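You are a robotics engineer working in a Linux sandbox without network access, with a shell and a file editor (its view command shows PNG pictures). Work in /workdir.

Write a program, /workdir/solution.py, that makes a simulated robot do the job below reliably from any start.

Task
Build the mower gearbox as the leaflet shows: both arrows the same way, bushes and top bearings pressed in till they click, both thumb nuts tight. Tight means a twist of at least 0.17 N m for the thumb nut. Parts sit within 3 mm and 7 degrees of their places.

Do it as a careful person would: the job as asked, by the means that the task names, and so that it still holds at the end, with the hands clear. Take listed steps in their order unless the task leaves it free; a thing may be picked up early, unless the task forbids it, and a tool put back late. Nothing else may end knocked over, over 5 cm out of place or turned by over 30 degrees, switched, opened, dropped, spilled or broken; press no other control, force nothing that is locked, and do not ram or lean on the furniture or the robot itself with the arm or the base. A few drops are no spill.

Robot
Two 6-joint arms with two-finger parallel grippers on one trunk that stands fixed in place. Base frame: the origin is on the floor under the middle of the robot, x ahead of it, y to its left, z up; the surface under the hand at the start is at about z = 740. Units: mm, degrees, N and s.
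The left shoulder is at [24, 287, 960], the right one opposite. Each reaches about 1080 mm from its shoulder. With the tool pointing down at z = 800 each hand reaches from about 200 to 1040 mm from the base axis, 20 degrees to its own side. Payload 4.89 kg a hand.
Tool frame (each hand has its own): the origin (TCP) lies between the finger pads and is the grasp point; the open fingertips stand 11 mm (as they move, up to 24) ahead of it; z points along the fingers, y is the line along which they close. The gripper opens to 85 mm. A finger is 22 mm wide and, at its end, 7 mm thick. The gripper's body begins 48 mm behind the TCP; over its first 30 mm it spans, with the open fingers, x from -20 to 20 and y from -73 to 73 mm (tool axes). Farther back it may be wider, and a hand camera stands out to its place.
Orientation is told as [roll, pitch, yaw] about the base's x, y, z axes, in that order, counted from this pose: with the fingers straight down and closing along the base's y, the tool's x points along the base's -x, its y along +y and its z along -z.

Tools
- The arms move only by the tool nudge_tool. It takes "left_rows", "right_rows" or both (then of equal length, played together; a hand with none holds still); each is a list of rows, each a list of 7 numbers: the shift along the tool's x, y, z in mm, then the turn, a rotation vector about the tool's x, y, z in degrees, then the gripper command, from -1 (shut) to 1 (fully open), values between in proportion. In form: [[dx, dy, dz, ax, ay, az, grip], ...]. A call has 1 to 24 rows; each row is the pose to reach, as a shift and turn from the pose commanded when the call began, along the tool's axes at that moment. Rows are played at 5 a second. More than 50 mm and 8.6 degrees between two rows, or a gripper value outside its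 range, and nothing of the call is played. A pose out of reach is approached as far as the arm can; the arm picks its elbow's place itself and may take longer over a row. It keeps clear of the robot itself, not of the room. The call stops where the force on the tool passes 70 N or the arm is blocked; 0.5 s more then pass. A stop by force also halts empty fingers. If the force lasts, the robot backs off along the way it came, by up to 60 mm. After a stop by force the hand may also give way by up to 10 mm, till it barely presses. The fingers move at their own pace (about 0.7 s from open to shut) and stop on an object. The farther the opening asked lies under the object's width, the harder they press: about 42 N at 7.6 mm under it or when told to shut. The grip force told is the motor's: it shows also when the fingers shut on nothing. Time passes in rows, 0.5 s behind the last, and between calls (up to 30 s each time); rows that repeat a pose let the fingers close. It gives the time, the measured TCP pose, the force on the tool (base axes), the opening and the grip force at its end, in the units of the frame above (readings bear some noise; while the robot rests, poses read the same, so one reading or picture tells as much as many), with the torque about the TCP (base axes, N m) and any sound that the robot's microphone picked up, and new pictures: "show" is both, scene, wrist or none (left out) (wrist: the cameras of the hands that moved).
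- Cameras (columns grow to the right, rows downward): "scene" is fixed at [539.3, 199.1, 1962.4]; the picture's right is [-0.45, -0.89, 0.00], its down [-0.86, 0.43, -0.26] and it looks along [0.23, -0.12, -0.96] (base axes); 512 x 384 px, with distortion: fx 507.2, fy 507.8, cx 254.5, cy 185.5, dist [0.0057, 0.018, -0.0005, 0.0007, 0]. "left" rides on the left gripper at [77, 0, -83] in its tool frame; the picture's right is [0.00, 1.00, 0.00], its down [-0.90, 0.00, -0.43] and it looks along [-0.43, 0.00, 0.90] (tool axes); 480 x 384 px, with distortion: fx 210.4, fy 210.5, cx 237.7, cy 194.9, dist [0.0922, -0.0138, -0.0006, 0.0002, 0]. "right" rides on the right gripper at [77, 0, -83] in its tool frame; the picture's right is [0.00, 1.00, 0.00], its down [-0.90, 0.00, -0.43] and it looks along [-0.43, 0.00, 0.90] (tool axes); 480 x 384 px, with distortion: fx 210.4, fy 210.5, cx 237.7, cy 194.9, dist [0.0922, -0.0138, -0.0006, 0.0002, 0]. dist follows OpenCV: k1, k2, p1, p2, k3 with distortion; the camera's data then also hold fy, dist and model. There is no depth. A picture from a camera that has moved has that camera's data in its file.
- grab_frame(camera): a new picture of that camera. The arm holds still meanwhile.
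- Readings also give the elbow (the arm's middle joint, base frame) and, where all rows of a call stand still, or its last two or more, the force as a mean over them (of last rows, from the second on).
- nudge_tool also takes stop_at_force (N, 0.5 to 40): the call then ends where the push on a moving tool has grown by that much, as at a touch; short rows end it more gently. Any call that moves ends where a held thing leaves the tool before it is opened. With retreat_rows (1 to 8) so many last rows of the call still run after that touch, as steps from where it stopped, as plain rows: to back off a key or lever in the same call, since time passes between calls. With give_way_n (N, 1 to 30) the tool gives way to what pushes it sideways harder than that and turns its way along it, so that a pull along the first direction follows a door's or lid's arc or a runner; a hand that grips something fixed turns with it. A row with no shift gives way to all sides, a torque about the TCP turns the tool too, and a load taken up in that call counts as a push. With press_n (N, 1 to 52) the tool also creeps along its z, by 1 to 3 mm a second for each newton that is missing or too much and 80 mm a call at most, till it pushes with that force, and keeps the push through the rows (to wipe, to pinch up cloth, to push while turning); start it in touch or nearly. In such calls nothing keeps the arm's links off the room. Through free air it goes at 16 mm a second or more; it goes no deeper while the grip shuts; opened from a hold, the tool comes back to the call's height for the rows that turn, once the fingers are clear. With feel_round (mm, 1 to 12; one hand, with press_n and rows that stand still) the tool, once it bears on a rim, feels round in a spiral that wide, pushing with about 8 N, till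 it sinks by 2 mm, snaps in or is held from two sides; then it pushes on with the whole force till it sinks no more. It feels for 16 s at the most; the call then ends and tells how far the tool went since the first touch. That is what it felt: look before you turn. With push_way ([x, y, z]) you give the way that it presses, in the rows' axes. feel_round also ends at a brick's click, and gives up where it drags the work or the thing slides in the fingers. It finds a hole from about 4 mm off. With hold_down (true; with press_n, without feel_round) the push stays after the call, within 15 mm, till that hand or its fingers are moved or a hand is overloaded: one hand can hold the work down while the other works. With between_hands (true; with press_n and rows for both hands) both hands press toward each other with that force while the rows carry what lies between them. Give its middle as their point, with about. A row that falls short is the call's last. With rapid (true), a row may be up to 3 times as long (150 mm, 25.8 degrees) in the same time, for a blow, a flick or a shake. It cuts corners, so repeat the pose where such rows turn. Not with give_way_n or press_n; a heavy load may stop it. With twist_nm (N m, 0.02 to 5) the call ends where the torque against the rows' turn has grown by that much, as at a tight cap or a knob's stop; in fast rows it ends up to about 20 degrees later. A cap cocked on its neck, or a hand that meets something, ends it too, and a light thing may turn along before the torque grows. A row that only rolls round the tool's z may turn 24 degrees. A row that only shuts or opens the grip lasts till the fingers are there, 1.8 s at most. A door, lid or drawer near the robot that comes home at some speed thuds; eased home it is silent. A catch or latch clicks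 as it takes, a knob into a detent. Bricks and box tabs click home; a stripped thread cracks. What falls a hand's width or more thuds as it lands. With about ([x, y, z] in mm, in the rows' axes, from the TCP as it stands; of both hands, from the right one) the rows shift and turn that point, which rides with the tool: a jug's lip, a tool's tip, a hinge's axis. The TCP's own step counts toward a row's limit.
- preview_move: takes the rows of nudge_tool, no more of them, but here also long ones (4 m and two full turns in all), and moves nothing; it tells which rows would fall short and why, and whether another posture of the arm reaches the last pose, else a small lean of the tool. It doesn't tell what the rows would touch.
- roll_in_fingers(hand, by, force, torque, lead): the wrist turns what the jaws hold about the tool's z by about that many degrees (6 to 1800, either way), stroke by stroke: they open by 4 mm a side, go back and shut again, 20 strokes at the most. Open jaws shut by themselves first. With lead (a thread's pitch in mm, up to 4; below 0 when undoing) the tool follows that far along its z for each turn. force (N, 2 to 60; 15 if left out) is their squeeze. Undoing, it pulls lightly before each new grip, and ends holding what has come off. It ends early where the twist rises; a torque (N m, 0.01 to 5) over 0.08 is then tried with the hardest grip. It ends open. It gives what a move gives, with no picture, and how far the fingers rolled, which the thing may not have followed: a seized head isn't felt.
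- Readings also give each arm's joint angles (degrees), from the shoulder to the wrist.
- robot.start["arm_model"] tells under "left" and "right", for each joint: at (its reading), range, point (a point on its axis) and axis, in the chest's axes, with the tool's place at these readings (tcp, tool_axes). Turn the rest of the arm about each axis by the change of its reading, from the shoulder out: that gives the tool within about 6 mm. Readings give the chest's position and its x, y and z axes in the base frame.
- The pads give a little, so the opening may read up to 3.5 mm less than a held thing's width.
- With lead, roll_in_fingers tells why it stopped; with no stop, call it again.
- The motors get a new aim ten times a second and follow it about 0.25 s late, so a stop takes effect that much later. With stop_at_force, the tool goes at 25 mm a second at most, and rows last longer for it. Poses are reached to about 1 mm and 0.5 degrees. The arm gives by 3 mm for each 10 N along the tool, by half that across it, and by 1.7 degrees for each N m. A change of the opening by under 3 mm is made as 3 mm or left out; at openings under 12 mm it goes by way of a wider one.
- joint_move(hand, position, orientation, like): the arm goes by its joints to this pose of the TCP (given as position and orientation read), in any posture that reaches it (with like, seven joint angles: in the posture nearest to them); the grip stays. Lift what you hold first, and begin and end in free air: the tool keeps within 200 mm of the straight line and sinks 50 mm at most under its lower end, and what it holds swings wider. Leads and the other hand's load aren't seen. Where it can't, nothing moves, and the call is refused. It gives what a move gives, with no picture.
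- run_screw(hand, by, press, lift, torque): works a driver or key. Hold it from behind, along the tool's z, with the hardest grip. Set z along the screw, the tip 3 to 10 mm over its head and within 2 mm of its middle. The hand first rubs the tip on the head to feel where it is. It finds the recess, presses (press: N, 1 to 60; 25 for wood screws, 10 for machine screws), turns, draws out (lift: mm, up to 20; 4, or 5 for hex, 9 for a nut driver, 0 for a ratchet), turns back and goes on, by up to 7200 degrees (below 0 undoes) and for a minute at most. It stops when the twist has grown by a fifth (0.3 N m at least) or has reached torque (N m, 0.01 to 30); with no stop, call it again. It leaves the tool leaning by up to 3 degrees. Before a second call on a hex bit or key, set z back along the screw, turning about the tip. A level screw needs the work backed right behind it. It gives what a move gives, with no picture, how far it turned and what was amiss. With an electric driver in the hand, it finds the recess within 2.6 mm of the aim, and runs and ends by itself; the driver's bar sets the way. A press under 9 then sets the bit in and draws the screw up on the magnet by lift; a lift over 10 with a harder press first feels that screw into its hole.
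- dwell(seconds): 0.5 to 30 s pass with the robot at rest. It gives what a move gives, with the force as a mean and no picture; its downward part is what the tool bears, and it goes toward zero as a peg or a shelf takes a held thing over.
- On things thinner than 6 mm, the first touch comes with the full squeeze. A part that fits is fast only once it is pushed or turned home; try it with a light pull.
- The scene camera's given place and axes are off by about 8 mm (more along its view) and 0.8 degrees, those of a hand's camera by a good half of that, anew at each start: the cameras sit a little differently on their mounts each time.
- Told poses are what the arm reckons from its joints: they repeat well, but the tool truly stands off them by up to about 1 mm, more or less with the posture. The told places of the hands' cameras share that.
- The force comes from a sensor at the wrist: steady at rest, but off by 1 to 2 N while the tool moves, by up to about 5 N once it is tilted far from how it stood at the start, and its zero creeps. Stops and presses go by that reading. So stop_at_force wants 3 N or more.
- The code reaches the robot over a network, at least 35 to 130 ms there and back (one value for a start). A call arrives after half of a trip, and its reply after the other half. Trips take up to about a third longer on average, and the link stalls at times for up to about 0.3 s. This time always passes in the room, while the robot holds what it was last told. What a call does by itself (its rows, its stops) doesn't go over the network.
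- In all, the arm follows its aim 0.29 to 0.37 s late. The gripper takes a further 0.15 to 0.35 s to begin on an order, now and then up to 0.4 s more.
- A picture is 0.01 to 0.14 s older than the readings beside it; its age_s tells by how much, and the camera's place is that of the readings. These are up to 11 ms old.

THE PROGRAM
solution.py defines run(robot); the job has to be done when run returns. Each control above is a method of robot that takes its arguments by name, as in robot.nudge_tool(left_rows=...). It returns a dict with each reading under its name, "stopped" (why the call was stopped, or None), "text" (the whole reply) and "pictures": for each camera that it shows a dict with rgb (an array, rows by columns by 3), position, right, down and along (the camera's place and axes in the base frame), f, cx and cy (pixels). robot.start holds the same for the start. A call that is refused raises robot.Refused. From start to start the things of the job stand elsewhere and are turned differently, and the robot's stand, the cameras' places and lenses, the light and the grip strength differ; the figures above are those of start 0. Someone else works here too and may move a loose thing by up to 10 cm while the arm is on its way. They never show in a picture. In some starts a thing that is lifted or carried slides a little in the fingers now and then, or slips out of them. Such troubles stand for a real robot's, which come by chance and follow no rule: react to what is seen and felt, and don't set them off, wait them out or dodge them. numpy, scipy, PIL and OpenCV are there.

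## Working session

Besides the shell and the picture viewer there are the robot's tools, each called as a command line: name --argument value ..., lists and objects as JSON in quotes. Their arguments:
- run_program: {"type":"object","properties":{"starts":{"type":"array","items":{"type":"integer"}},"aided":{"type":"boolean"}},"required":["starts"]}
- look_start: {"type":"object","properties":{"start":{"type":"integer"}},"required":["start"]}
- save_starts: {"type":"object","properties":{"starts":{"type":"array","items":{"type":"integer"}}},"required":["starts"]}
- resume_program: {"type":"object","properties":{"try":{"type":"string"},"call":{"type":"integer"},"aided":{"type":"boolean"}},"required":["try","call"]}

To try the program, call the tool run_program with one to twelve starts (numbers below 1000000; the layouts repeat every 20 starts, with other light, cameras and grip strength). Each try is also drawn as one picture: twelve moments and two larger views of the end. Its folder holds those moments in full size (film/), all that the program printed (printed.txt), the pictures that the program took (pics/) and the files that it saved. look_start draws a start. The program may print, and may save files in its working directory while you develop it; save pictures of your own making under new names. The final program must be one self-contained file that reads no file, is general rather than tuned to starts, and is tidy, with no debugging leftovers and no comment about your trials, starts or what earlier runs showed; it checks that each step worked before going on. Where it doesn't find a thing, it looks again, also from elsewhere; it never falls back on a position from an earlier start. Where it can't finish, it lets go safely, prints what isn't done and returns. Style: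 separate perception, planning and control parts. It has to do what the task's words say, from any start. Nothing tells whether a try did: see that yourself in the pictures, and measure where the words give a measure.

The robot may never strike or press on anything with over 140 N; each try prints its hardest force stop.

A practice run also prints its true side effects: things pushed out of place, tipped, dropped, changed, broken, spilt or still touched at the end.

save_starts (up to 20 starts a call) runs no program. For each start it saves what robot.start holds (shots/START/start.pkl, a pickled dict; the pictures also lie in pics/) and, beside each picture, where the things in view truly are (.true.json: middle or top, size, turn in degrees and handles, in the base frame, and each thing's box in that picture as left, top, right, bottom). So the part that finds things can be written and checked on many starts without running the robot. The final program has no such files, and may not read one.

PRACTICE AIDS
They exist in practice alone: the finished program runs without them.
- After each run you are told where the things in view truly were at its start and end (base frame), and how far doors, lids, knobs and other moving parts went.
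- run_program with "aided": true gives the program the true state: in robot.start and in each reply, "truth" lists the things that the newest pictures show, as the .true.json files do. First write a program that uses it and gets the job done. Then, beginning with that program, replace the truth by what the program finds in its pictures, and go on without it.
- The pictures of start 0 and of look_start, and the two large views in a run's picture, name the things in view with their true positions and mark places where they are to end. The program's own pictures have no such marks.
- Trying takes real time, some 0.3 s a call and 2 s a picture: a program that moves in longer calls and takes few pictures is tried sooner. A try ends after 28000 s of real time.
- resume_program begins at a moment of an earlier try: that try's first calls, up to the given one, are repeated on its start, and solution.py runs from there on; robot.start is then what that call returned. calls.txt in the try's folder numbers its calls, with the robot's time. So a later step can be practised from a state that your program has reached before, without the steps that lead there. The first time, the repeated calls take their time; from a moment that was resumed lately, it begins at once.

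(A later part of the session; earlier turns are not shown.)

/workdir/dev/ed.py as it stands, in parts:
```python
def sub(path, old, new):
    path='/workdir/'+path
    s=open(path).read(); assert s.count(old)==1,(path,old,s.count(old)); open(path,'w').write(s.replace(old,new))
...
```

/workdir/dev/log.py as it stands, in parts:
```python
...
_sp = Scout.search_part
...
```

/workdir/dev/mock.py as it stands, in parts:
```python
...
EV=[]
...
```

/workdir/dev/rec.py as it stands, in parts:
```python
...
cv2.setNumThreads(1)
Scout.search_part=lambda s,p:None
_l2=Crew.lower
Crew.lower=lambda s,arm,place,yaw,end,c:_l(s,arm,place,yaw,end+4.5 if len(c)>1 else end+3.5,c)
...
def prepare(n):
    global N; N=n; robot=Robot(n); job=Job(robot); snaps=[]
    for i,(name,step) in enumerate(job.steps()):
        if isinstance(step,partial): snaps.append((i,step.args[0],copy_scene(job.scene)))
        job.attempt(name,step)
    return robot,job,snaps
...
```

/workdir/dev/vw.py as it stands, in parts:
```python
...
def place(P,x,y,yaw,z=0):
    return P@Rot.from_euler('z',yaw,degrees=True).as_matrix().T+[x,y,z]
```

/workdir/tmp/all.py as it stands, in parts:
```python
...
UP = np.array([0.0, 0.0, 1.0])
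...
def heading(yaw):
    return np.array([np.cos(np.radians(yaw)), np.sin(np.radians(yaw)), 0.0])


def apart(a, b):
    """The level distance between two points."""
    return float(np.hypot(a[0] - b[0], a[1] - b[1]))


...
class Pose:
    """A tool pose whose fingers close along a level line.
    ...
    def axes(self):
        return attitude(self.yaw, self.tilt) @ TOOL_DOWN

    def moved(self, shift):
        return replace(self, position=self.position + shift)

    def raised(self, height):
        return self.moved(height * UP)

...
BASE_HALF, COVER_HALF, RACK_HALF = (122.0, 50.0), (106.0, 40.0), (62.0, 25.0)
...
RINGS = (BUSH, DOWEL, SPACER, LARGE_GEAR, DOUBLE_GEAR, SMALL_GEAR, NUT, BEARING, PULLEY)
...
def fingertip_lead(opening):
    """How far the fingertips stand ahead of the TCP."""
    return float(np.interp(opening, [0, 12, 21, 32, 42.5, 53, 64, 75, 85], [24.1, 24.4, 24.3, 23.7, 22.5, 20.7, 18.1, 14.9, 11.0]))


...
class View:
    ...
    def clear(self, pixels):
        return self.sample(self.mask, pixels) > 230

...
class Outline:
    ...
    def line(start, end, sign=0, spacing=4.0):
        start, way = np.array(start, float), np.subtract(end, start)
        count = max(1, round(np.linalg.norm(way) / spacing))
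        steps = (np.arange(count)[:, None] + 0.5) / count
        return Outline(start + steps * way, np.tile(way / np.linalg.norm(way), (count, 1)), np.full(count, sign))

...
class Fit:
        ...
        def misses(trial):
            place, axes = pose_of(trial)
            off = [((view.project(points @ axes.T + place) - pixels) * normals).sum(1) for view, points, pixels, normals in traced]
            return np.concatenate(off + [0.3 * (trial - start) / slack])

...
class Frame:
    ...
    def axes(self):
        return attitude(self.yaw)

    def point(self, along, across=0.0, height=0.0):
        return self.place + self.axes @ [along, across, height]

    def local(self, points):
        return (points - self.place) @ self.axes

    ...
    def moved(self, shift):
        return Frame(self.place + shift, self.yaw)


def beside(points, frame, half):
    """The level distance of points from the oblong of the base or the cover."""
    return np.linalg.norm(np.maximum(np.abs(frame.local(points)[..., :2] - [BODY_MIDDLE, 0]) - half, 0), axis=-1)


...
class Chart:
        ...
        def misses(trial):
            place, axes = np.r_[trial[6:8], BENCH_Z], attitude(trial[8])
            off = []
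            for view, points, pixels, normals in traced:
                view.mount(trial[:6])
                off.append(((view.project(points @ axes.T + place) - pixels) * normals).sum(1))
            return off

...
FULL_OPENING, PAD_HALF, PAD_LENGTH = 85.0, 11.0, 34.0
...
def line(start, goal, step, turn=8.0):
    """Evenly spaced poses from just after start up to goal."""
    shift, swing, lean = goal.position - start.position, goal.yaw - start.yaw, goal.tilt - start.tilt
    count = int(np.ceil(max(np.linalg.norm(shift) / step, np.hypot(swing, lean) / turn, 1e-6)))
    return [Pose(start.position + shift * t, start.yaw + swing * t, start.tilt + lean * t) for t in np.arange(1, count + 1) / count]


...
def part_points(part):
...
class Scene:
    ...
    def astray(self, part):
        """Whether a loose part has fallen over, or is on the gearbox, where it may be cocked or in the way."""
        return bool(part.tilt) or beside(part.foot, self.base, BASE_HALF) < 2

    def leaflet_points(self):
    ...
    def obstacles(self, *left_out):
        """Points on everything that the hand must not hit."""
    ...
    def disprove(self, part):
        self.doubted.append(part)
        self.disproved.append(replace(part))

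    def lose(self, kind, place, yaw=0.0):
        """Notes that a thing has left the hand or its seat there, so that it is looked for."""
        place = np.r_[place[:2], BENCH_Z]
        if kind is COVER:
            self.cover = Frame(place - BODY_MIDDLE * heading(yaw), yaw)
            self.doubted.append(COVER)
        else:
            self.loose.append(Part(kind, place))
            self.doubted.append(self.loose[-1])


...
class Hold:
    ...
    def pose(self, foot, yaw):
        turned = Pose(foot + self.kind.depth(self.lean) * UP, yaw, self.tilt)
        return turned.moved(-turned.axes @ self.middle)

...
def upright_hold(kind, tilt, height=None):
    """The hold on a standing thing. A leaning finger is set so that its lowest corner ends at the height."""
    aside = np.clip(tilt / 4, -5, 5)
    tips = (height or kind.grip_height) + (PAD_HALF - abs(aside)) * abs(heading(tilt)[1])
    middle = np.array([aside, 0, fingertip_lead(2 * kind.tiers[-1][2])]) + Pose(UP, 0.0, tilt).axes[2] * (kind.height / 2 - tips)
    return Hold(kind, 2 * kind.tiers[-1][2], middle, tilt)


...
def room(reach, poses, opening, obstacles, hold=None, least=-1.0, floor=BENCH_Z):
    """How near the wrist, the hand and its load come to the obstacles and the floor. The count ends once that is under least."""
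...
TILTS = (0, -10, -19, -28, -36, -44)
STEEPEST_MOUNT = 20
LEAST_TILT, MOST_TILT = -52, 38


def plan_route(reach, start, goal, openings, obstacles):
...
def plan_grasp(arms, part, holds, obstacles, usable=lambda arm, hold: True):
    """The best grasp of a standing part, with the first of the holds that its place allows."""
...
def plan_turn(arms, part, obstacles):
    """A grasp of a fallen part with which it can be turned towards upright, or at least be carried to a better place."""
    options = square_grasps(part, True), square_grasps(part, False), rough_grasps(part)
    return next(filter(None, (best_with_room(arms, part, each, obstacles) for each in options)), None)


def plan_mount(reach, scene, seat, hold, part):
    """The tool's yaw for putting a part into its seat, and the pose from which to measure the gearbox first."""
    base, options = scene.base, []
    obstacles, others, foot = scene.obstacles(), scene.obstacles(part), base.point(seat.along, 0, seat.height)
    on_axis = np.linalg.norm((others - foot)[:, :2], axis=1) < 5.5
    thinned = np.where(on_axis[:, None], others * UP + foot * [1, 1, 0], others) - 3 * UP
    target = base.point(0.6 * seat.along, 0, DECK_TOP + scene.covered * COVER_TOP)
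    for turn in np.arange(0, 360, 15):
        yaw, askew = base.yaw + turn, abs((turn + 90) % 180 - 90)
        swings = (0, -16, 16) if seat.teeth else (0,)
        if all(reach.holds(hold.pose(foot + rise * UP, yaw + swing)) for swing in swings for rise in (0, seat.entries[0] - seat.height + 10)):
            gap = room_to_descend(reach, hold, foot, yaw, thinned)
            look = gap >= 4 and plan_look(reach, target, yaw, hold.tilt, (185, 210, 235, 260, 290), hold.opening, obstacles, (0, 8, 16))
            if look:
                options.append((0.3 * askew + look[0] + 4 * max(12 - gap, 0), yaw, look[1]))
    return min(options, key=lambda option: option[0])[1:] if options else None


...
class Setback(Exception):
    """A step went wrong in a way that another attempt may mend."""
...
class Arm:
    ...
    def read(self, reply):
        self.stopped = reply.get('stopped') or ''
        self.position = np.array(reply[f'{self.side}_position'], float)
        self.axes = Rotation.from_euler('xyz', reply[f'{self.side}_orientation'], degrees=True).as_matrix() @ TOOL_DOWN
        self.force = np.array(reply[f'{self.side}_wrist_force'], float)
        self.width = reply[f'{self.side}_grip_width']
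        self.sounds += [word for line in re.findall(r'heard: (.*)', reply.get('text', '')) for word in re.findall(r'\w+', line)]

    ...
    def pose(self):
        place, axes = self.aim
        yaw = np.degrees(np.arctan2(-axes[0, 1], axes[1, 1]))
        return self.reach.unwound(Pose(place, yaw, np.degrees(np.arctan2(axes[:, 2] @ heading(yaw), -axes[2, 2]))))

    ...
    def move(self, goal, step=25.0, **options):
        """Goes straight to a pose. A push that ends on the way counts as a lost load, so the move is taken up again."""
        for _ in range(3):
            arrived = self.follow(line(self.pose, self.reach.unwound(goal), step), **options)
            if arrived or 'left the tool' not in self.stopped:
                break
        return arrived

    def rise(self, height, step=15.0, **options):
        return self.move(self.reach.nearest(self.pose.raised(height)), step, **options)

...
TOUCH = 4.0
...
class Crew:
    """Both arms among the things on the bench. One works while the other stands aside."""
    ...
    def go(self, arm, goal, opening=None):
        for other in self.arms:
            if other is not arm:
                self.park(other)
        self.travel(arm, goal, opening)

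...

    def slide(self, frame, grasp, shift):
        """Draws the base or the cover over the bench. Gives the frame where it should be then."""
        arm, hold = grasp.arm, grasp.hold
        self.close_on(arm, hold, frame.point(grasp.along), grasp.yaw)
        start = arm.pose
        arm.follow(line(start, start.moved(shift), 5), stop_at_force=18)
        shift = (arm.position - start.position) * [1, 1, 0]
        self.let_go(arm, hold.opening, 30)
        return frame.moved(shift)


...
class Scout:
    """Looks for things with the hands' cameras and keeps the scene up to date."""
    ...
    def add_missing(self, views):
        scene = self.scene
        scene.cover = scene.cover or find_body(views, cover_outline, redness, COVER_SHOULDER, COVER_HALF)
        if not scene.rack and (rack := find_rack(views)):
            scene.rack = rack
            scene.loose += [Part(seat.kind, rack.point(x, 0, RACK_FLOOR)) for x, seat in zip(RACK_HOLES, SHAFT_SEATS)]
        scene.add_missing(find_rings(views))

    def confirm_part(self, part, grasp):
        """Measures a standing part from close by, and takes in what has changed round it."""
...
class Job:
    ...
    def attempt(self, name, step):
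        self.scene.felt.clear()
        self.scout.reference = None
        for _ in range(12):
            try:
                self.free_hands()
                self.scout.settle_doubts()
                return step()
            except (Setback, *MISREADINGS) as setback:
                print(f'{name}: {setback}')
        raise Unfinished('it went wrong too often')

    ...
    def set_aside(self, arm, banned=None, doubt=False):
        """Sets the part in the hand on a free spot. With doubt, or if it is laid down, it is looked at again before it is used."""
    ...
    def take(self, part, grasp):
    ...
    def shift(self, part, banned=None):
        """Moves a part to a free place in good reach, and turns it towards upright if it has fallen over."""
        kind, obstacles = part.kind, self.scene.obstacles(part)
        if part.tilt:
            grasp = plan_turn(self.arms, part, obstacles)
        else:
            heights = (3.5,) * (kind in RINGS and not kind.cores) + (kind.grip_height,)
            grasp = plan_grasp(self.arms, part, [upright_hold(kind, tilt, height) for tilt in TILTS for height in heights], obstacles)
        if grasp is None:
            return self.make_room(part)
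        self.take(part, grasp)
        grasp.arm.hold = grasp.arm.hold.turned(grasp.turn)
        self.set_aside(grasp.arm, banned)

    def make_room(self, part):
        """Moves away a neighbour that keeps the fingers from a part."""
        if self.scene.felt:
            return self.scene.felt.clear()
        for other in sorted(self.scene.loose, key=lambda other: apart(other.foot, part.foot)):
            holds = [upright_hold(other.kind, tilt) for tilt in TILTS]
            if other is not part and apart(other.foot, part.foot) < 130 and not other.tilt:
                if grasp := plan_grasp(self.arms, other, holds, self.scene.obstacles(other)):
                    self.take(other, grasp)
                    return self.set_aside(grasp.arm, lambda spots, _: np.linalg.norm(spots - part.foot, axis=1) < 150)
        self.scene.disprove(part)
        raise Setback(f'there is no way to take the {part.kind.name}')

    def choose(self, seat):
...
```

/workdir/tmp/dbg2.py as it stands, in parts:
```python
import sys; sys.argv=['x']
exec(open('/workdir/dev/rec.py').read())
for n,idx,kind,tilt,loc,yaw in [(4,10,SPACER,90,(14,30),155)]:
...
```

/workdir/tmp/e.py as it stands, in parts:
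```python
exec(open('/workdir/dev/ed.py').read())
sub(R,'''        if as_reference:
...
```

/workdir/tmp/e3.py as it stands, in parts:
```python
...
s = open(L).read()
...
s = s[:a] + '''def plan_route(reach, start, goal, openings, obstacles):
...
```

```bash
cd /workdir; cat src/10_view.py src/12_base.py; sed -n 110,260p src/14_parts.py
```

```text
# ----------------------------------------------------------------------------------------------
# Perception: pictures and outlines
# ----------------------------------------------------------------------------------------------

def fingertip_lead(opening):
    """How far the fingertips stand ahead of the TCP."""
    return float(np.interp(opening, [0, 12, 21, 32, 42.5, 53, 64, 75, 85], [24.1, 24.4, 24.3, 23.7, 22.5, 20.7, 18.1, 14.9, 11.0]))


def hand_boxes(opening):
    """The hand as boxes (x, y and z spans in the tool frame); the last three lie behind the camera."""
    tip, gap = fingertip_lead(opening), opening / 2
    finger = [((-11, 11), (gap, gap + 7.5), (tip - 7, tip)),
              ((-11, 11), (gap, gap + 13.5), (tip - 38, tip - 7)),
              ((-19, 19), (gap, gap + 32), (tip - 56, tip - 38)),
              ((-20, 20), (14, max(gap + 32, 66)), (-90, tip - 56))]
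    mirrored = [(x, (-y[1], -y[0]), z) for x, y, z in finger]
    return finger + mirrored + [((-20, 20), (-26, 26), (-100, -48)), ((60, 98), (-14, 14), (-118, -76)),
                                ((-58, -28), (-20, 20), (-118, -78)), ((-40, 40), (-40, 40), (-200, -98))]


class Camera:
    """A hand camera with what has been learnt about it: its true mount and its colour cast."""

    def __init__(self):
        self.error = np.zeros(6)
        self.wood = np.zeros(2)
        self.told_mounts = []

    def told_mount(self):
        places, axes = zip(*self.told_mounts)
        return np.mean(places, 0), Rotation.from_matrix(np.array(axes)).mean().as_matrix()


class View:
    """One picture of a hand camera, with the pose of the tool that carried it."""

    def __init__(self, picture, camera, tool_place, tool_axes, opening):
        self.camera, self.opening = camera, opening
        self.rgb = np.asarray(picture['rgb'])
        self.told_place = np.array(picture['position'], float)
        self.told_axes = Rotation.from_matrix(np.array([picture['right'], picture['down'], picture['along']]).T).as_matrix()
        self.focus = np.array([picture['f'], picture.get('fy', picture['f'])])
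        self.centre = np.array([picture['cx'], picture['cy']])
        self.lens = np.array(picture.get('dist', np.zeros(5)), float)
        camera.told_mounts.append((tool_axes.T @ (self.told_place - tool_place), tool_axes.T @ self.told_axes))
        place, axes = camera.told_mount()
        self.tool_axes = self.told_axes @ axes.T
        self.tool_place = self.told_place - self.tool_axes @ place
        self.mount(camera.error)

    def mount(self, error):
        """Sets the camera off its told pose by a shift and a turn in its own axes."""
        self.eye = self.told_place + self.told_axes @ error[:3]
        self.axes = self.told_axes @ Rotation.from_rotvec(error[3:], degrees=True).as_matrix()

    def project(self, points):
        local = (points - self.eye) @ self.axes
        depth = np.maximum(local[..., 2], 1.0)
        x, y = np.clip(local[..., 0] / depth, -1.6, 1.6), np.clip(local[..., 1] / depth, -1.6, 1.6)
        k1, k2, p1, p2, k3 = self.lens
        r = x * x + y * y
        gain = 1 + r * (k1 + r * (k2 + r * k3)) + 2 * (p1 * y + p2 * x)
        return np.stack([x * gain + p2 * r, y * gain + p1 * r], -1) * self.focus + self.centre

    def on_level(self, pixels, z):
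        """Where the rays through these pixels meet the level z."""
        matrix = np.array([[self.focus[0], 0, self.centre[0]], [0, self.focus[1], self.centre[1]], [0, 0, 1]])
        flat = cv2.undistortPoints(np.asarray(pixels, float).reshape(-1, 1, 2), matrix, self.lens)[:, 0]
        rays = np.c_[flat, np.ones(len(flat))] @ self.axes.T
        return self.eye + rays * ((z - self.eye[2]) / np.minimum(rays[:, 2], -1e-3))[:, None]

    @staticmethod
    def sample(image, pixels, method=cv2.INTER_LINEAR):
        flat = pixels.reshape(-1, 2).astype(np.float32)
        width = min(len(flat) + 1, 4096)
        grid = np.concatenate([flat, np.zeros((width - len(flat) % width, 2), np.float32)]).reshape(-1, width, 2)
        values = cv2.remap(image, grid, None, method).reshape(-1, *image.shape[2:])
        return values[:len(flat)].reshape(*pixels.shape[:-1], *image.shape[2:])

    def tones(self):
        """The picture on a scale where equal steps are about equally visible."""
        return np.log(self.rgb.astype(np.float32) + 25)

    @cached_property
    def smooth(self):
        return cv2.GaussianBlur(self.rgb, (0, 0), 0.7)

    def hues(self, pixels):
        """How much redder and how much bluer than the bench's wood the picture is at these pixels."""
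        logs = np.log(self.sample(self.smooth, pixels).astype(np.float32) + 6)
        return logs[..., ::2] - logs[..., 1:2] - self.camera.wood

    @cached_property
    def mask(self):
        """255 where the picture shows neither the hand nor its own border."""
        mask = np.zeros(self.rgb.shape[:2], np.uint8)
        mask[5:-3, 3:-3] = 255
        for box in hand_boxes(self.opening)[:-3]:
            corners = np.array(list(itertools.product(*box))) @ self.tool_axes.T + self.tool_place
            cv2.fillConvexPoly(mask, cv2.convexHull(np.round(self.project(corners)).astype(np.int32)), 0)
        return cv2.erode(mask, np.ones((3, 3), np.uint8))

    def clear(self, pixels):
        return self.sample(self.mask, pixels) > 230

    def sees(self, points):
        return self.clear(self.project(points))


@lru_cache(maxsize=46)
def picture_edges(view, blur):
    """A picture's edge field, in thousandths to save memory."""
    return (1000 * edge_field(view.tones(), blur) * (view.mask > 0)[..., None]).astype(np.int16)


def edge_field(tones, blur):
    """Per pixel, the way towards the brighter side and the doubled angle across any edge of colour."""
    smooth = cv2.GaussianBlur(tones, (0, 0), blur)
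    gx, gy = (cv2.Scharr(smooth, -1, *order) / 32 for order in ((1, 0), (0, 1)))
    faint = (0.03 / np.hypot(blur, 0.7)) ** 2
    xx, xy, yy = (gx * gx).mean(2), (gx * gy).mean(2), (gy * gy).mean(2)
    gx, gy = gx.mean(2), gy.mean(2)
    size, energy = np.sqrt(gx * gx + gy * gy + faint), xx + yy + faint
    return np.dstack([gx / size, gy / size, (xx - yy) / energy, 2 * xy / energy]).astype(np.float32)


@dataclass
class Outline:
    """Points on a thing's edges with their tangents.

    Sign 1 means that the tangent's right side is the brighter one, -1 the darker one, 0 either.
    """
    points: np.ndarray
    tangents: np.ndarray
    signs: np.ndarray

    @staticmethod
    def circle(centre, radius, sign=0, count=28):
        angles = (np.arange(count) + 0.5) * 2 * np.pi / count
        out = np.c_[np.cos(angles), np.sin(angles), 0 * angles]
        return Outline(np.array(centre) + radius * out, np.cross(UP, out), np.full(count, sign))

    @staticmethod
    def line(start, end, sign=0, spacing=4.0):
        start, way = np.array(start, float), np.subtract(end, start)
        count = max(1, round(np.linalg.norm(way) / spacing))
        steps = (np.arange(count)[:, None] + 0.5) / count
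        return Outline(start + steps * way, np.tile(way / np.linalg.norm(way), (count, 1)), np.full(count, sign))

    @staticmethod
    def polygon(corners, z, sign=0, spacing=4.0):
        return Outline.join([Outline.line((*a, z), (*b, z), sign, spacing) for a, b in zip(corners, corners[1:] + corners[:1])])

    @staticmethod
    def join(outlines):
        return Outline(*(np.concatenate([getattr(o, name) for o in outlines]) for name in ('points', 'tangents', 'signs')))

    def only(self, chosen):
        return Outline(self.points[chosen], self.tangents[chosen], self.signs[chosen])

    def placed(self, place, axes=np.eye(3)):
        return Outline(self.points @ axes.T + place, self.tangents @ axes.T, self.signs)

    def in_picture(self, view):
        """The outline's pixels, and their unit normals towards the tangents' right side."""
        pixels = view.project(self.points)
        along = view.project(self.points + 0.1 * self.tangents) - pixels
        return pixels, np.c_[-along[:, 1], along[:, 0]] / np.maximum(np.linalg.norm(along, axis=1, keepdims=True), 1e-9)


def match(view, outline, shifts, blur):
    """For each shift of the outline, the sum of its points' agreement with the picture's edges (each up to 1)."""
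    _, normals = outline.in_picture(view)
    nx, ny = normals.T
    either = outline.signs == 0
    weights = np.c_[nx * outline.signs, ny * outline.signs, (nx * nx - ny * ny) * either, 2 * nx * ny * either]
    pixels = view.project(outline.points + np.asarray(shifts)[:, None])
    return view.sample(picture_edges(view, blur), pixels).reshape(len(pixels), -1) @ weights.ravel() / 1000


def level_grid(half, step):
    """Level shifts that fill a square."""
    line = np.arange(-round(half / step), round(half / step) + 1) * step
    return np.stack(np.broadcast_arrays(line[:, None], line[None], 0.0), -1).reshape(-1, 3)


def trace(view, outline, reach):
    """Finds the picture's edges next to an outline: their pixels, their normals and which were found."""
    pixels, normals = outline.in_picture(view)
    steps = np.arange(-reach - 1.75, reach + 1.8, 0.25)
    profile = view.sample(view.rgb.astype(np.float32), pixels[:, None] + steps[:, None] * normals[:, None], cv2.INTER_CUBIC)
    slope = 4 * gaussian_filter1d(profile, 2.0, axis=1, order=1, mode='nearest')[:, 6:-6]
    signs = outline.signs[:, None]
    strength = np.where(signs == 0, np.sqrt((slope ** 2).mean(2)), slope.mean(2) * signs)
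    peaks = (strength[:, 1:-1] >= strength[:, :-2]) & (strength[:, 1:-1] >= strength[:, 2:])
    best = (peaks * strength[:, 1:-1] * np.exp(-0.5 * (steps[7:-7] / reach) ** 2)).argmax(1)
    rows = np.arange(len(best))
    before, top, after = (strength[rows, best + k] for k in range(3))
    offset = steps[7:-7][best] + 0.125 * (before - after) / np.minimum(before - 2 * top + after, -1e-6)
    found = peaks[rows, best] & (top > 3.5) & view.clear(pixels)
    return pixels + np.where(found, offset, 0)[:, None] * normals, normals, found


@dataclass
class Fit:
    values: np.ndarray
    share: float
    count: int
    doubt: np.ndarray


def fit_outline(views, outline_for, pose_of, start, slack, reaches=(2.0, 1.25)):
    """Moves an outline onto the edges of pictures.

    outline_for(view, values) gives the thing's visible outline in its own frame, pose_of(values) its place
    and axes, and slack how far each value may be off its start. The fit tells which share of the outline lies on edges.
    """
    start = values = np.array(start, float)
    for reach in reaches:
        traced, visible = [], 0
        for view in views:
            outline = outline_for(view, values)
            placed = outline.placed(*pose_of(values))
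            pixels, normals, found = trace(view, placed, reach)
            traced.append((view, outline.points[found], pixels[found], normals[found]))
            visible += view.sees(placed.points).sum()

        def misses(trial):
            place, axes = pose_of(trial)
            off = [((view.project(points @ axes.T + place) - pixels) * normals).sum(1) for view, points, pixels, normals in traced]
            return np.concatenate(off + [0.3 * (trial - start) / slack])

        result = least_squares(misses, values, loss=soft_loss(len(start)), f_scale=0.3 * reach, x_scale='jac', max_nfev=15)
        values = result.x
    hits = int((np.abs(result.fun[:-len(start)]) < 0.6).sum())
    doubt = 0.3 * np.sqrt(np.diag(np.linalg.pinv(result.jac.T @ result.jac)))
    return Fit(values, hits / max(visible, 1), hits, doubt)


def soft_loss(plain):
    """A loss that shrugs off stray edges, but is a plain square for the last terms."""
    def loss(squares):
        rho = np.array([np.log1p(squares), 1 / (1 + squares), np.zeros_like(squares)])
        rho[0, -plain:], rho[1, -plain:] = squares[-plain:], 1
        return rho
    return loss


# ----------------------------------------------------------------------------------------------
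# Perception: the base, the cover and the cameras' mounts
# ----------------------------------------------------------------------------------------------

@dataclass(frozen=True)
class Frame:
    """The place and heading of a thing that stands level."""
    place: np.ndarray
    yaw: float

    @cached_property
    def axes(self):
        return attitude(self.yaw)

    def point(self, along, across=0.0, height=0.0):
        return self.place + self.axes @ [along, across, height]

    def local(self, points):
        return (points - self.place) @ self.axes

    def world(self, points):
        return points @ self.axes.T + self.place

    def moved(self, shift):
        return Frame(self.place + shift, self.yaw)


def beside(points, frame, half):
    """The level distance of points from the oblong of the base or the cover."""
    return np.linalg.norm(np.maximum(np.abs(frame.local(points)[..., :2] - [BODY_MIDDLE, 0]) - half, 0), axis=-1)


def level_pose(values):
    return values[:3], attitude(values[3])


def arrow_outline(tail, across, z, sign):
    corners = [(0, -2.5), (17, -2.5), (17, -6.2), (30, 0), (17, 6.2), (17, 2.5), (0, 2.5)]
    return Outline.polygon([(tail + x, across + y) for x, y in corners], z, sign, 3.0)


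def straight_sides(half_length, half_width, corner, z, spacing=5.0):
    """The straight stretches round a rounded rectangle about the body's middle, counter-clockwise."""
    a, b, m = half_length, half_width, BODY_MIDDLE
    ends = [((m - a + corner, -b), (m + a - corner, -b)), ((m + a, corner - b), (m + a, b - corner)),
            ((m + a - corner, b), (m - a + corner, b)), ((m - a, b - corner), (m - a, corner - b))]
    return Outline.join([Outline.line((*p, z), (*q, z), 0, spacing) for p, q in ends])


def facing_away(outline, eye):
    """The stretches of a counter-clockwise top edge whose side wall the eye cannot see."""
    return outline.only((np.cross(outline.tangents, UP) * (eye - outline.points)).sum(1) < 0)


def hidden_by_block(points, eye, half_width, top):
    """Which points lie behind the gearbox's body, if that is so wide and reaches up to top."""
    heights = np.linspace(points[:, 2] + 0.5, top, 8)
    on_ray = points + ((heights - points[:, 2]) / (eye[2] - points[:, 2]))[..., None] * (eye - points)
    corner = np.maximum(np.abs(on_ray[..., :2] - [BODY_MIDDLE, 0]) - [106 - 22, half_width - 22], 0)
    return (np.linalg.norm(corner, axis=-1) < 23).any(0) & (points[:, 2] < top - 1)


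def open_holes(z, shaft_radius, stud_radius, taken):
    return ([Outline.circle((x, 0, z), shaft_radius, 1) for x in HOLES if x not in taken]
            + [Outline.circle((x, 0, z), stud_radius, 1, 20) for x in STUDS if x not in taken])


def base_outline(eye, taken=(), covered=False):
    """The base's edges as seen from eye, in its own frame, without the holes that are taken."""
    dots = [Outline.circle((BODY_MIDDLE + x, y, FLANGE_TOP), 3.25, 1, 14) for x in (-112.2, 112.2) for y in (-39.1, 39.1)]
    edges = dots + [facing_away(straight_sides(122, 50, 16, FLANGE_TOP), eye)]
< truncated lines 321-344 >
...ad, swing, heights = min(spread, 3.0), min(swing, 1.4), (0.0,) if len(heights) == 1 else (-2.0, 0.0, 2.0)
    fit = fit_outline(views, lambda view, _: outline_from(guess.local(view.eye)), level_pose,
                      [*guess.place, guess.yaw], [5, 5, 1 if len(heights) == 1 else 5, 5])
    return Frame(fit.values[:3], fit.values[3]), fit


def track_body(view, outline_from, guess):
    """Measures the base or the cover that should be about at the guess. Gives its frame, or None."""
    fits = []
    for spread, swing in ((1.0, 0.5), (4.0, 2.0), (25.0, 12.0)):
        fits.append(locate_body([view], outline_from, guess, spread, swing))
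        if fits[-1][1].share > 0.6:
            break
    frame, fit = max(fits, key=lambda pair: pair[1].share)
    return Frame(np.r_[frame.place[:2], guess.place[2]], frame.yaw) if fit.share > 0.48 and fit.count > 50 else None


class Chart:
    """A tint that pictures show, laid out over the bench and averaged over those pictures."""
    STEP = 3.0
    XS, YS = np.arange(500.0, 1230.0, STEP), np.arange(-820.0, 820.0, STEP)

    def __init__(self, views, tint, z, speck=0):
        """With speck, only what stands out within a square of so many cells is kept."""
        points = np.stack(np.broadcast_arrays(self.XS[:, None], self.YS[None], z), -1)
        total, weights = np.zeros(points.shape[:2]), np.zeros(points.shape[:2])
        for view in views:
            steep = (view.eye[2] - z) / np.linalg.norm(points - view.eye, axis=-1)
            near, layer = steep > 0.55, np.zeros(steep.shape, np.float32)
            pixels = view.project(points[near])
            layer[near] = tint(view.hues(pixels))
            if speck:
                layer = cv2.morphologyEx(layer, cv2.MORPH_TOPHAT, np.ones((speck, speck), np.uint8))
            weight = view.clear(pixels) * steep[near] ** (2 if speck else 6)
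            total[near] += weight * layer[near]
            weights[near] += weight
        self.seen = weights > 1e-3
        self.values = (total / (weights + (0.5 if speck else 1e-6))).astype(np.float32)

    def places(self, chosen):
        rows, columns = np.nonzero(chosen)
        return np.c_[self.XS[rows], self.YS[columns]]

    def peaks(self, count, blur=0.8):
        """The places on the bench under the chart's highest spots."""
        scores = cv2.GaussianBlur(self.values, (0, 0), blur)
        chosen = (scores == maximum_filter(scores, 5)) & (scores > 0.03) & (self.XS[:, None] > BENCH_FRONT)
        return [np.r_[place, BENCH_Z] for place in self.places(chosen)[np.argsort(-scores[chosen])[:count]]]

    def oblongs(self, half_length, half_width, count=3):
        """The middles and headings where the chart is most like a lone oblong of this size."""
        signed = np.where(self.seen, self.values - 0.5, 0).astype(np.float32)
        line = np.arange(-50, 51) * self.STEP
        yaws, scores = np.arange(0.0, 180.0, 4.0), []
        for yaw in yaws:
            x, y = line[:, None], line[None]
            c, s, _ = heading(yaw)
            outside = np.maximum(np.abs(c * x + s * y) - half_length, np.abs(c * y - s * x) - half_width)
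            inner, rim = outside < 0, (outside > 6) & (outside < 20)
            scores.append(cv2.filter2D(signed, -1, (inner / inner.sum() - rim / rim.sum()).astype(np.float32), borderType=cv2.BORDER_CONSTANT))
        best, turned = np.max(scores, 0), np.argmax(scores, 0)
        rows, columns = np.nonzero((best == maximum_filter(best, 31)) & (best > 0.4))
        order = np.argsort(-best[rows, columns])[:count]
        return [(np.array([self.XS[r], self.YS[c], BENCH_Z]), yaws[turned[r, c]]) for r, c in zip(rows[order], columns[order])]


def greyness(hues):
    return np.clip((hues[..., 1] - 0.17) / 0.2, 0, 1)


def shine(hues):
    """Like greyness, but it takes in steel that mirrors some of the wood."""
    return np.clip((hues[..., 1] - 0.05) / 0.3, 0, 1)


def redness(hues):
    return np.clip((hues[..., 0] - 0.25) / 0.2, 0, 1)


def learn_wood(views):
    """Takes the commonest hue of a camera's pictures of the bench as that of the wood."""
    camera = views[0].camera
    hues = np.concatenate([view.hues(np.argwhere(view.mask.T)[::7]) for view in views]) + camera.wood
    warmth = hues[:, 0] - hues[:, 1]
    camera.wood = np.median(hues[warmth > 0.6 * np.percentile(warmth, 75)], 0)


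def best_views(views, point, count):
    """The views that show a point most squarely."""
    seeing = [view for view in views if view.sees(point + level_grid(40, 20)).mean() > 0.5]
    return sorted(seeing, key=lambda view: apart(view.eye, point))[:count]


def find_body(views, outline_from, tint, level, half_size, heights=(0.0,)):
    """Searches pictures of the bench for the base or the cover, by colour first and then by its edges."""
    found = []
    for middle, yaw in Chart(views, tint, BENCH_Z + level).oblongs(*half_size):
        for view, turn in itertools.product(best_views(views, middle, 2), (yaw, yaw + 180)):
            guess = Frame(middle - BODY_MIDDLE * heading(turn), turn)
            found.append(locate_body([view], outline_from, guess, 20.0, 6.0, heights))
        if any(fit.share > 0.6 for _, fit in found):
            break
    found = [(frame, fit) for frame, fit in found if fit.share > 0.45 and fit.count > 70]
    return max(found, key=lambda pair: pair[1].count)[0] if found else None


def calibrate(views, guess):
    """Finds a camera's true mount from pictures of the bare base. Gives the base's frame, or None."""
    camera = views[0].camera
    frames = [locate_body([view], base_outline, guess, 25.0, 4.0, (-12.0, -6.0, 0.0, 6.0, 12.0)) for view in views]
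    good = [(view, frame) for view, (frame, fit) in zip(views, frames) if fit.share > 0.45 and fit.count > 60]
    if len(good) < 4:
        return None
    values = np.r_[camera.error, guess.place[:2], guess.yaw]
    for reach in (2.0, 1.5, 1.25):
        traced = []
        for view, frame in good:
            outline = base_outline(frame.local(view.eye))
            pixels, normals, found = trace(view, outline.placed(frame.place, frame.axes), reach)
            traced.append((view, outline.points[found], pixels[found], normals[found]))

        def misses(trial):
            place, axes = np.r_[trial[6:8], BENCH_Z], attitude(trial[8])
            off = []
            for view, points, pixels, normals in traced:
                view.mount(trial[:6])
                off.append(((view.project(points @ axes.T + place) - pixels) * normals).sum(1))
            return off

        values = least_squares(lambda trial: np.concatenate(misses(trial)), values, loss='cauchy', f_scale=0.3 * reach, x_scale='jac').x
        errors = [np.median(np.abs(off)) for off in misses(values)]
        base = Frame(np.r_[values[6:8], BENCH_Z], values[8])
        good = [(view, base) for view, _ in good]
    agreed = np.median(errors) < 0.6
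    if agreed:
        camera.error = values[:6]
    for view in views:
        view.mount(camera.error)
    return base if agreed else None


@dataclass
class Sighting:
    """How well a part explains the pictures."""
    part: Part
    agreement: float      # the share of its outline that lies on edges
    score: float
    extent: float = 0.0   # how many points of its outline are in sight


def looks_like(views, points, metal):
    """A score for the points being of this metal. Glints wash colours out, so the warmest picture counts."""
    warmest = min((np.median(view.hues(view.project(points)), 0) for view in views), key=lambda hue: hue[1])
    return max(10 - 130 * np.linalg.norm(HUES[metal] - warmest, axis=1).min(), -16)


def level_faces(kind):
    """Circles on those upper faces of a part that are wide enough to show its colour: height, radius."""
    top = [(kind.height, np.mean(kind.face))] * (kind is not DOWEL)
    return top + [(z, 20) for _, z, radius in kind.tiers if radius >= 25]


def views_on(views, point, count):
    """The nearest views that show a point."""
    return sorted((view for view in views if view.sees(point + level_grid(6, 6)).mean() > 0.7), key=lambda view: apart(view.eye, point))[:count]


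def try_shifts(views, part, shifts, blur):
    """The shift of a part that suits the pictures' edges best."""
    outlines = [part.outline(view.eye) for view in views]
    sums = sum(match(view, outline, shifts, blur) for view, outline in zip(views, outlines))
    visible = sum(view.sees(outline.points).sum() for view, outline in zip(views, outlines))
    return Sighting(replace(part, foot=part.foot + shifts[sums.argmax()]), sums.max() / max(visible, 1), (sums.max() - 0.42 * visible) / len(views))


def judge(views, part):
    """Tries an upright part within 3 mm of its place, by its edges and its colour."""
    views = views_on(views, part.foot + part.kind.height * UP, 4)
    if not views:
        return Sighting(part, 0.0, -100.0)
    sighting = try_shifts(views, part, level_grid(3, 1.0), 0.8)
    for z, radius in level_faces(part.kind):
        sighting.score += looks_like(views, Outline.circle(sighting.part.foot + z * UP, radius).points, part.kind.metal)
    return sighting


def overlap(a, b):
    return apart(a.foot, b.foot) < a.kind.radius + b.kind.radius - 3


def find_rings(views):
    """Searches pictures for upright parts by their dark bores. Gives, for each place, a sighting of every kind."""
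    spots = []
    for view in views:
        level = Overhead(view, BENCH_Z + 18)
        wide = level.circles(5.3, True) + np.max([level.circles(radius) for radius in (9, 11, 12)], 0)
        narrow = level.circles(3.9, True) + np.maximum(level.circles(6.2), level.circles(12))
        spots += [(score, point, view) for score, point in level.peaks(np.maximum(wide, narrow), 1.25)]
    places, tried = [], []
    for _, point, view in sorted(spots, key=lambda spot: -spot[0]):
        if all(apart(point, other) > 8 for other in tried):
            tried.append(point)
            tops = [view.on_level(view.project(point), BENCH_Z + kind.height - kind.bore[1])[0] for kind in RINGS]
            sightings = [judge(views, Part(kind, np.r_[top[:2], BENCH_Z])) for kind, top in zip(RINGS, tops)]
            places.append(sorted(sightings, key=lambda sighting: -sighting.score))
    found = []
    for place in sorted(places, key=lambda place: -place[0].score):
        best = place[0]
        if best.agreement > 0.45 and best.score > 12 and not any(overlap(best.part, other[0].part) for other in found):
            found.append(place)
    return found


def identify(places, kinds):
    """Shares the places out among the kinds that are wanted, one for each entry. Gives the sightings that hold up."""
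    if not places or not kinds:
        return []
    table = [[next(sighting for sighting in place if sighting.part.kind is kind) for kind in kinds] for place in places]
    rows, columns = linear_sum_assignment([[max(sighting.score, 0) for sighting in row] for row in table], maximize=True)
    chosen = [(table[row][column], places[row][0]) for row, column in zip(rows, columns)]
    return [sighting for sighting, best in chosen if sighting.agreement > 0.45 and sighting.score > max(8, best.score - 25)]


def rack_outline(_eye):
    a, b = RACK_HALF
    return Outline.join([Outline.polygon([(-a, -b), (a, -b), (a, b), (-a, b)], RACK_TOP)] + [Outline.circle((x, 0, RACK_TOP), 6.3, count=12) for x in RACK_HOLES])


def find_rack(views):
    """Searches pictures for the block with the three shafts. Gives its frame, x towards the long shaft, or None."""
    tops = np.array([(x, 0, RACK_FLOOR + seat.kind.height) for x, seat in zip(RACK_HOLES, SHAFT_SEATS)])

    def grey_tops(near, points):
        """How grey the least grey of the three tops is, for each set of them."""
        pixels = [view.project(points) for view in near]
        seen = np.array([view.clear(each) for view, each in zip(near, pixels)])
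        grey = np.array([shine(view.hues(each)) for view, each in zip(near, pixels)])
        return ((grey * seen).sum(0) / np.maximum(seen.sum(0), 1)).min(-1)

    found = []
    for spot in Chart(views, shine, BENCH_Z + tops[1, 2], 5).peaks(12):
        near = best_views(views, spot + RACK_TOP * UP, 6)
        frames = [Frame(spot, yaw) for yaw in np.arange(0.0, 360.0, 3.0)]
        greys = grey_tops(near, np.array([tops @ frame.axes.T + spot for frame in frames])) if near else [0]
        if max(greys) > 0.15:
            frame, fit = locate_body(near[:3], rack_outline, frames[np.argmax(greys)], 5.0, 4.0)
            if fit.share > 0.6:
                turned = [Frame(np.r_[frame.place[:2], BENCH_Z], frame.yaw + turn) for turn in (0, 180)]
                found += [(fit.share + grey_tops(near, tops @ each.axes.T + each.place), each) for each in turned]
    return max(found, key=lambda pair: pair[0])[1] if found else None


def track_rack(views, rack):
    """Finds the rack again after it may have been pushed aside. Gives its frame, or None."""
    near = best_views(views, rack.point(0, 0, RACK_TOP), 3)
    if not near:
        return None
    frame, fit = locate_body(near, rack_outline, rack, 105.0, 8.0)
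    return Frame(np.r_[frame.place[:2], BENCH_Z], frame.yaw) if fit.share > 0.55 and fit.count > 60 else None


def find_leaflet(views, base):
    """Gives the ends of the leaflet's lower edge, the right one first, or None."""
    chart = Chart(views, greyness, BENCH_Z)
    cells = np.stack(np.broadcast_arrays(chart.XS[:, None], chart.YS[None], BENCH_Z), -1)
    on_base = (np.abs(base.local(cells)[..., :2] - [BODY_MIDDLE, 0]) < [135, 62]).all(-1)
    paper = (chart.values > 0.5) & (cells[..., 0] > 940) & (np.abs(cells[..., 1]) < 640) & ~on_base
    count, labels, stats, _ = cv2.connectedComponentsWithStats(cv2.morphologyEx(paper.astype(np.uint8), cv2.MORPH_OPEN, np.ones((3, 3), np.uint8)))
    if count < 2 or stats[1:, cv2.CC_STAT_AREA].max() < 400:
        return None
    hull = cv2.convexHull(chart.places(labels == 1 + stats[1:, cv2.CC_STAT_AREA].argmax()).astype(np.float32))[:, 0].astype(float)
    hull = cv2.approxPolyDP(hull.astype(np.float32), 4.0, True)[:, 0].astype(float)
    left, right = max(zip(hull, np.roll(hull, -1, 0)), key=lambda edge: edge[0][1] - edge[1][1])
    return np.r_[right, BENCH_Z], np.r_[left, BENCH_Z]


def gearbox_outline(eye, filled, covered):
    """The edges of the gearbox as far as it is built, in the base's frame."""
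    taken = {seat.along for seat in filled if (seat.height > DECK_TOP + COVER_SHOULDER) == covered and seat.kind.bore}
    edges = [base_outline(eye, taken, covered)]
    if covered:
        edges.append(cover_outline(eye - DECK_TOP * UP, taken).placed(DECK_TOP * UP))
    for along in taken:
        seat = max((seat for seat in filled if seat.along == along and seat.kind.bore), key=lambda seat: seat.height)
        if seat.kind in (BUSH, DOWEL, NUT, BEARING):
            edges.append(face_outline(seat.kind).placed(np.array([along, 0, seat.height])))
    return Outline.join(edges)
```

```bash
cd /workdir; sed -i 's/if isinstance(step,partial): snaps/if isinstance(step,partial) and isinstance(step.args[0],Seat): snaps/' dev/rec.py; (timeout 560 python3 dev/rec.py near,deck,path 0 2 4 6 8 10 12 14 16 18 > tmp/rec_a.txt 2>&1 &); timeout 560 python3 dev/rec.py near,deck,path 1 3 5 7 9 11 13 15 17 19 > tmp/rec_b.txt 2>&1; sleep 5; cat tmp/rec_a.txt tmp/rec_b.txt | awk '{print $1,$2}' | sort | uniq -c; cat tmp/rec_a.txt tmp/rec_b.txt | grep FAIL | cut -c1-250
```

```text
      8 FAIL deck
      2 FAIL near
    108 ok deck
    113 ok near
    122 ok path
FAIL near short shaft t90 n4 i8 at [852. -83.] loc [ 58. -70.] y175 r24* ['there is no way to take the short shaft', 'it went wrong too often'] 10s
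FAIL deck small gear t180 n4 i13 at [813. -69.] loc [ 49. -30.] y-133  ['there is no way to take the small gear', 'it went wrong too often'] 23s
FAIL deck small gear t0 n8 i13 at [798.  63.] loc [ 41. -28.] y94 r24* ['there is no way to take the small gear', 'it went wrong too often'] 4s
FAIL deck spacer t90 n7 i10 at [736. 122.] loc [ 30. -24.] y17 l23* l24* ['there is no way to take the spacer', 'it went wrong too often'] 16s
FAIL deck spacer t0 n9 i10 at [ 885. -168.] loc [ 59. -16.] y58 r23* ['there is no way to take the spacer', 'it went wrong too often'] 4s
FAIL near thumb nut t0 n9 i16 at [ 972. -125.] loc [149.  21.] y165 r24/-19* ['there is no way to take the thumb nut', 'it went wrong too often'] 4s
FAIL deck small gear t180 n13 i13 at [ 700. -102.] loc [ 33. -28.] y17 r24* ['there is no way to take the small gear', 'it went wrong too often'] 31s
FAIL deck spacer t0 n17 i10 at [801.  11.] loc [64. -6.] y-133 r23* ['there is no way to take the spacer', 'it went wrong too often'] 6s
FAIL deck small gear t180 n17 i13 at [762.  45.] loc [24. 28.] y125 r23* ['there is no way to take the small gear', 'it went wrong too often'] 28s
FAIL deck small gear t0 n19 i13 at [817.  18.] loc [66. 21.] y-46  ['there is no way to take the small gear', 'it went wrong too often'] 2s
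```

```bash
cd /workdir; cat dev/ed.py; python3 - <<'E'
exec(open('/workdir/dev/ed.py').read())
sub(L, '''def plan_mount(reach, scene, seat, hold, part):''', '''def plan_shift(arms, part, obstacles):
    """A grasp with which a part, however it lies, can be carried to a better place."""
    kind = part.kind
    if part.tilt:
        return plan_turn(arms, part, obstacles)
    heights = (3.5,) * (kind in RINGS and not kind.cores) + (kind.grip_height,)
    return plan_grasp(arms, part, [upright_hold(kind, tilt, height) for tilt in TILTS for height in heights], obstacles)


def ways_out(part, obstacles):
    """The level shifts along which a part is free to go, each with a cost that is low where it ends in the open and in good reach."""
    points = part_points(part)
    walls, things = cKDTree(obstacles[obstacles[:, 2] > part.foot[2] + 1]), cKDTree(obstacles[:, :2])
    for way, length in itertools.product(np.arange(0, 360, 15), (25, 45, 70)):
        shift = length * heading(way)
        gaps = [walls.query(points + share * shift)[0].min() for share in np.linspace(0, 1, length // 4)]
        if min(gaps) > min(gaps[0], 4) - 1:
            x, y, _ = part.foot + shift
            open_by = min(things.query((points + shift)[:, :2])[0].min(), 25)
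            on_top = things.query((x, y))[0] < 5
            yield 0.3 * abs(x - 800) + 0.3 * max(abs(y) - 450, 0) + 30 * on_top - 2 * open_by, way, shift


def plan_stroke(arms, part, obstacles):
    """A stroke of the shut fingers, behind a part or else on it, that draws it out into the open.

    Gives the arm, the pose where the stroke begins and its shift, or None.
    """
    own, top = part_points(part), part.kind.top(part.tilt)
    holds = [(0, 2.5, np.arange(8, 80, 3)), (10, top - 5, np.arange(8, 80, 3)), (40, top - 2, [0])]
    options = [(cost + hold[0] + 0.5 * abs(tilt), way + turn, tilt, shift, *hold[1:]) for cost, way, shift in ways_out(part, obstacles)
               for turn in (0, 90, 180, 270) for tilt in (0, -20, -35, -48) for hold in holds]
    for (_, yaw, tilt, shift, height, backs), arm in itertools.product(sorted(options, key=lambda option: option[0]), arms):
        tips = Pose(part.foot + (height + PAD_HALF * abs(heading(tilt)[1])) * UP, yaw, tilt)
        starts = (tips.moved(-fingertip_lead(0) * tips.axes[:, 2] - back * shift / np.linalg.norm(shift)) for back in backs)
        start = next((start for start in itertools.takewhile(arm.reach.holds, starts) if len(backs) == 1 or room(arm.reach, [start], 0, own, floor=0) >= 4), None)
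        if start:
            shift = shift * (1 + 6 / np.linalg.norm(shift))
            poses = [start] + line(start, start.moved(shift), 8) + [end.raised(rise) for end in (start, start.moved(shift)) for rise in (15, 30, STROKE_HOVER)]
            higher = obstacles[obstacles[:, 2] > part.foot[2] + 1]
            if all(map(arm.reach.holds, poses)) and room(arm.reach, poses, 0, higher, least=3, floor=0) >= 3:
                return arm, start, shift
    return None


def plan_mount(reach, scene, seat, hold, part):''')
sub(L, "LEAST_TILT, MOST_TILT = -52, 38\n", "LEAST_TILT, MOST_TILT = -52, 38\nSTROKE_HOVER = 50\n")
sub(W, '''    def slide(self, frame, grasp, shift):''', '''    def stroke(self, arm, start, shift):
        """Draws the shut fingers along from a pose, or from where they touch over it. Gives the shift that was made."""
        self.go(arm, start.raised(STROKE_HOVER), 0)
        arm.move(start, 3.5, stop_at_force=TOUCH)
        arm.move(arm.pose.moved(shift), 5, stop_at_force=6)
        shift = (arm.position - start.position) * [1, 1, 0]
        arm.rise(STROKE_HOVER)
        return shift

    def slide(self, frame, grasp, shift):''')
sub(J, '''        kind, obstacles = part.kind, self.scene.obstacles(part)
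        if part.tilt:
            grasp = plan_turn(self.arms, part, obstacles)
        else:
            heights = (3.5,) * (kind in RINGS and not kind.cores) + (kind.grip_height,)
            grasp = plan_grasp(self.arms, part, [upright_hold(kind, tilt, height) for tilt in TILTS for height in heights], obstacles)
        if grasp is None:''', '''        grasp = plan_shift(self.arms, part, self.scene.obstacles(part))
        if grasp is None:''')
sub(J, '''        """Moves away a neighbour that keeps the fingers from a part."""
        if self.scene.felt:
            return self.scene.felt.clear()
        for other in sorted(self.scene.loose, key=lambda other: apart(other.foot, part.foot)):
            holds = [upright_hold(other.kind, tilt) for tilt in TILTS]
            if other is not part and apart(other.foot, part.foot) < 130 and not other.tilt:
                if grasp := plan_grasp(self.arms, other, holds, self.scene.obstacles(other)):
                    self.take(other, grasp)
                    return self.set_aside(grasp.arm, lambda spots, _: np.linalg.norm(spots - part.foot, axis=1) < 150)
        self.scene.disprove(part)
        raise Setback(f'there is no way to take the {part.kind.name}')
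''', '''        """Moves away a neighbour that keeps the fingers from a part, or else draws the part out."""
        scene = self.scene
        if scene.felt:
            return scene.felt.clear()
        near = [other for other in scene.loose if other is not part and apart(other.foot, part.foot) < 130 and not other.tilt]
        if near and plan_shift(self.arms, part, scene.obstacles(part, *near)):
            for other in sorted(near, key=lambda other: apart(other.foot, part.foot)):
                if grasp := plan_shift(self.arms, other, scene.obstacles(other)):
                    self.take(other, grasp)
                    return self.set_aside(grasp.arm, lambda spots, _: np.linalg.norm(spots - part.foot, axis=1) < 150)
        self.draw_out(part)

    def draw_out(self, part):
        self.scene.felt.clear()
        self.scene.disprove(part)
        if stroke := plan_stroke(self.arms, part, self.scene.obstacles(part)):
            part.foot = part.foot + self.crew.stroke(*stroke)
        raise Setback(f'the {part.kind.name} could not be taken where it lay')
''')
sub(J, '''        scene = self.scene
        if grasp.look:
            self.scout.confirm_part(part, grasp)''', '''        scene = self.scene
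        if scene.misses(part) % 3 == 2:
            self.draw_out(part)
        if grasp.look:
            self.scout.confirm_part(part, grasp)''')
sub(C, '''    def lose(self, kind, place, yaw=0.0):''', '''    def misses(self, part):
        """How often the fingers have failed to take a part about where it is."""
        return sum(other.kind is part.kind and apart(other.foot, part.foot) < 20 for other in self.disproved)

    def lose(self, kind, place, yaw=0.0):''')
sub(C, "beside(part.foot, self.base, BASE_HALF) < 2\n", "beside(part.foot, self.base, BASE_HALF) < part.kind.radius - 3\n")
sub(J, "for _ in range(12):\n            try:", "for _ in range(16):\n            try:")
E
cat >> dev/rec.py <<'E'
E
python3 - <<'E'
exec(open('/workdir/dev/ed.py').read())
sub('/workdir/dev/rec.py', "Scout.search_part=lambda s,p:None\n", """def _sp(s,p):
    if p.foot[2]>741 and beside(p.foot,s.scene.base,COVER_HALF)>0:
        p.foot=np.r_[p.foot[:2],740.]
        while beside(part_points(p),s.scene.base,BASE_HALF).min()<.1: p.foot=p.foot+(lambda d:d/np.linalg.norm(d))((p.foot-s.scene.base.point(np.clip(s.scene.base.local(p.foot)[0],-80,70)))*[1,1,0])
Scout.search_part=_sp
_st=Crew.stroke
def st(s,arm,start,shift):
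    EV.append(f'STROKE({arm.side[0]} {np.round(shift@s.scene.base.axes)[:2]} t{start.tilt} z{start.position[2]-740-24:.0f})'); arm.robot.want=0; return _st(s,arm,start,shift)*(1-6/np.linalg.norm(shift))
Crew.stroke=st
""")
E
(timeout 560 python3 dev/rec.py near,deck,path 4 8 0 2 6 10 > tmp/rec_a.txt 2>&1 &); timeout 560 python3 dev/rec.py near,deck,path 7 9 13 17 19 > tmp/rec_b.txt 2>&1; sleep 5; cat tmp/rec_a.txt tmp/rec_b.txt | awk '{print $1,$2}' | sort | uniq -c; cat tmp/rec_a.txt tmp/rec_b.txt | grep "FAIL\|STROKE" | cut -c1-350
```

```text
def sub(path, old, new):
    path='/workdir/'+path
    s=open(path).read(); assert s.count(old)==1,(path,old,s.count(old)); open(path,'w').write(s.replace(old,new))
K,V,B,P,S,H,C,L,A,W,R,J='src/05_kit.py src/10_view.py src/12_base.py src/14_parts.py src/16_strays.py src/20_reach.py src/22_scene.py src/24_plans.py src/30_arm.py src/32_crew.py src/38_scout.py src/40_job.py'.split()
G='dev/log.py'
      1 FAIL deck
     63 ok deck
     63 ok near
     65 ok path
FAIL deck small gear t180 n17 i13 at [762.  45.] loc [24. 28.] y125  ['the small gear could not be taken where it lay', 'it went wrong too often'] 171s
Traceback (most recent call last):
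  File "<stdin>", line 2, in <module>
  File "<string>", line 3, in sub
FileNotFoundError: [Errno 2] No such file or directory: '/workdir//workdir/dev/rec.py'
```

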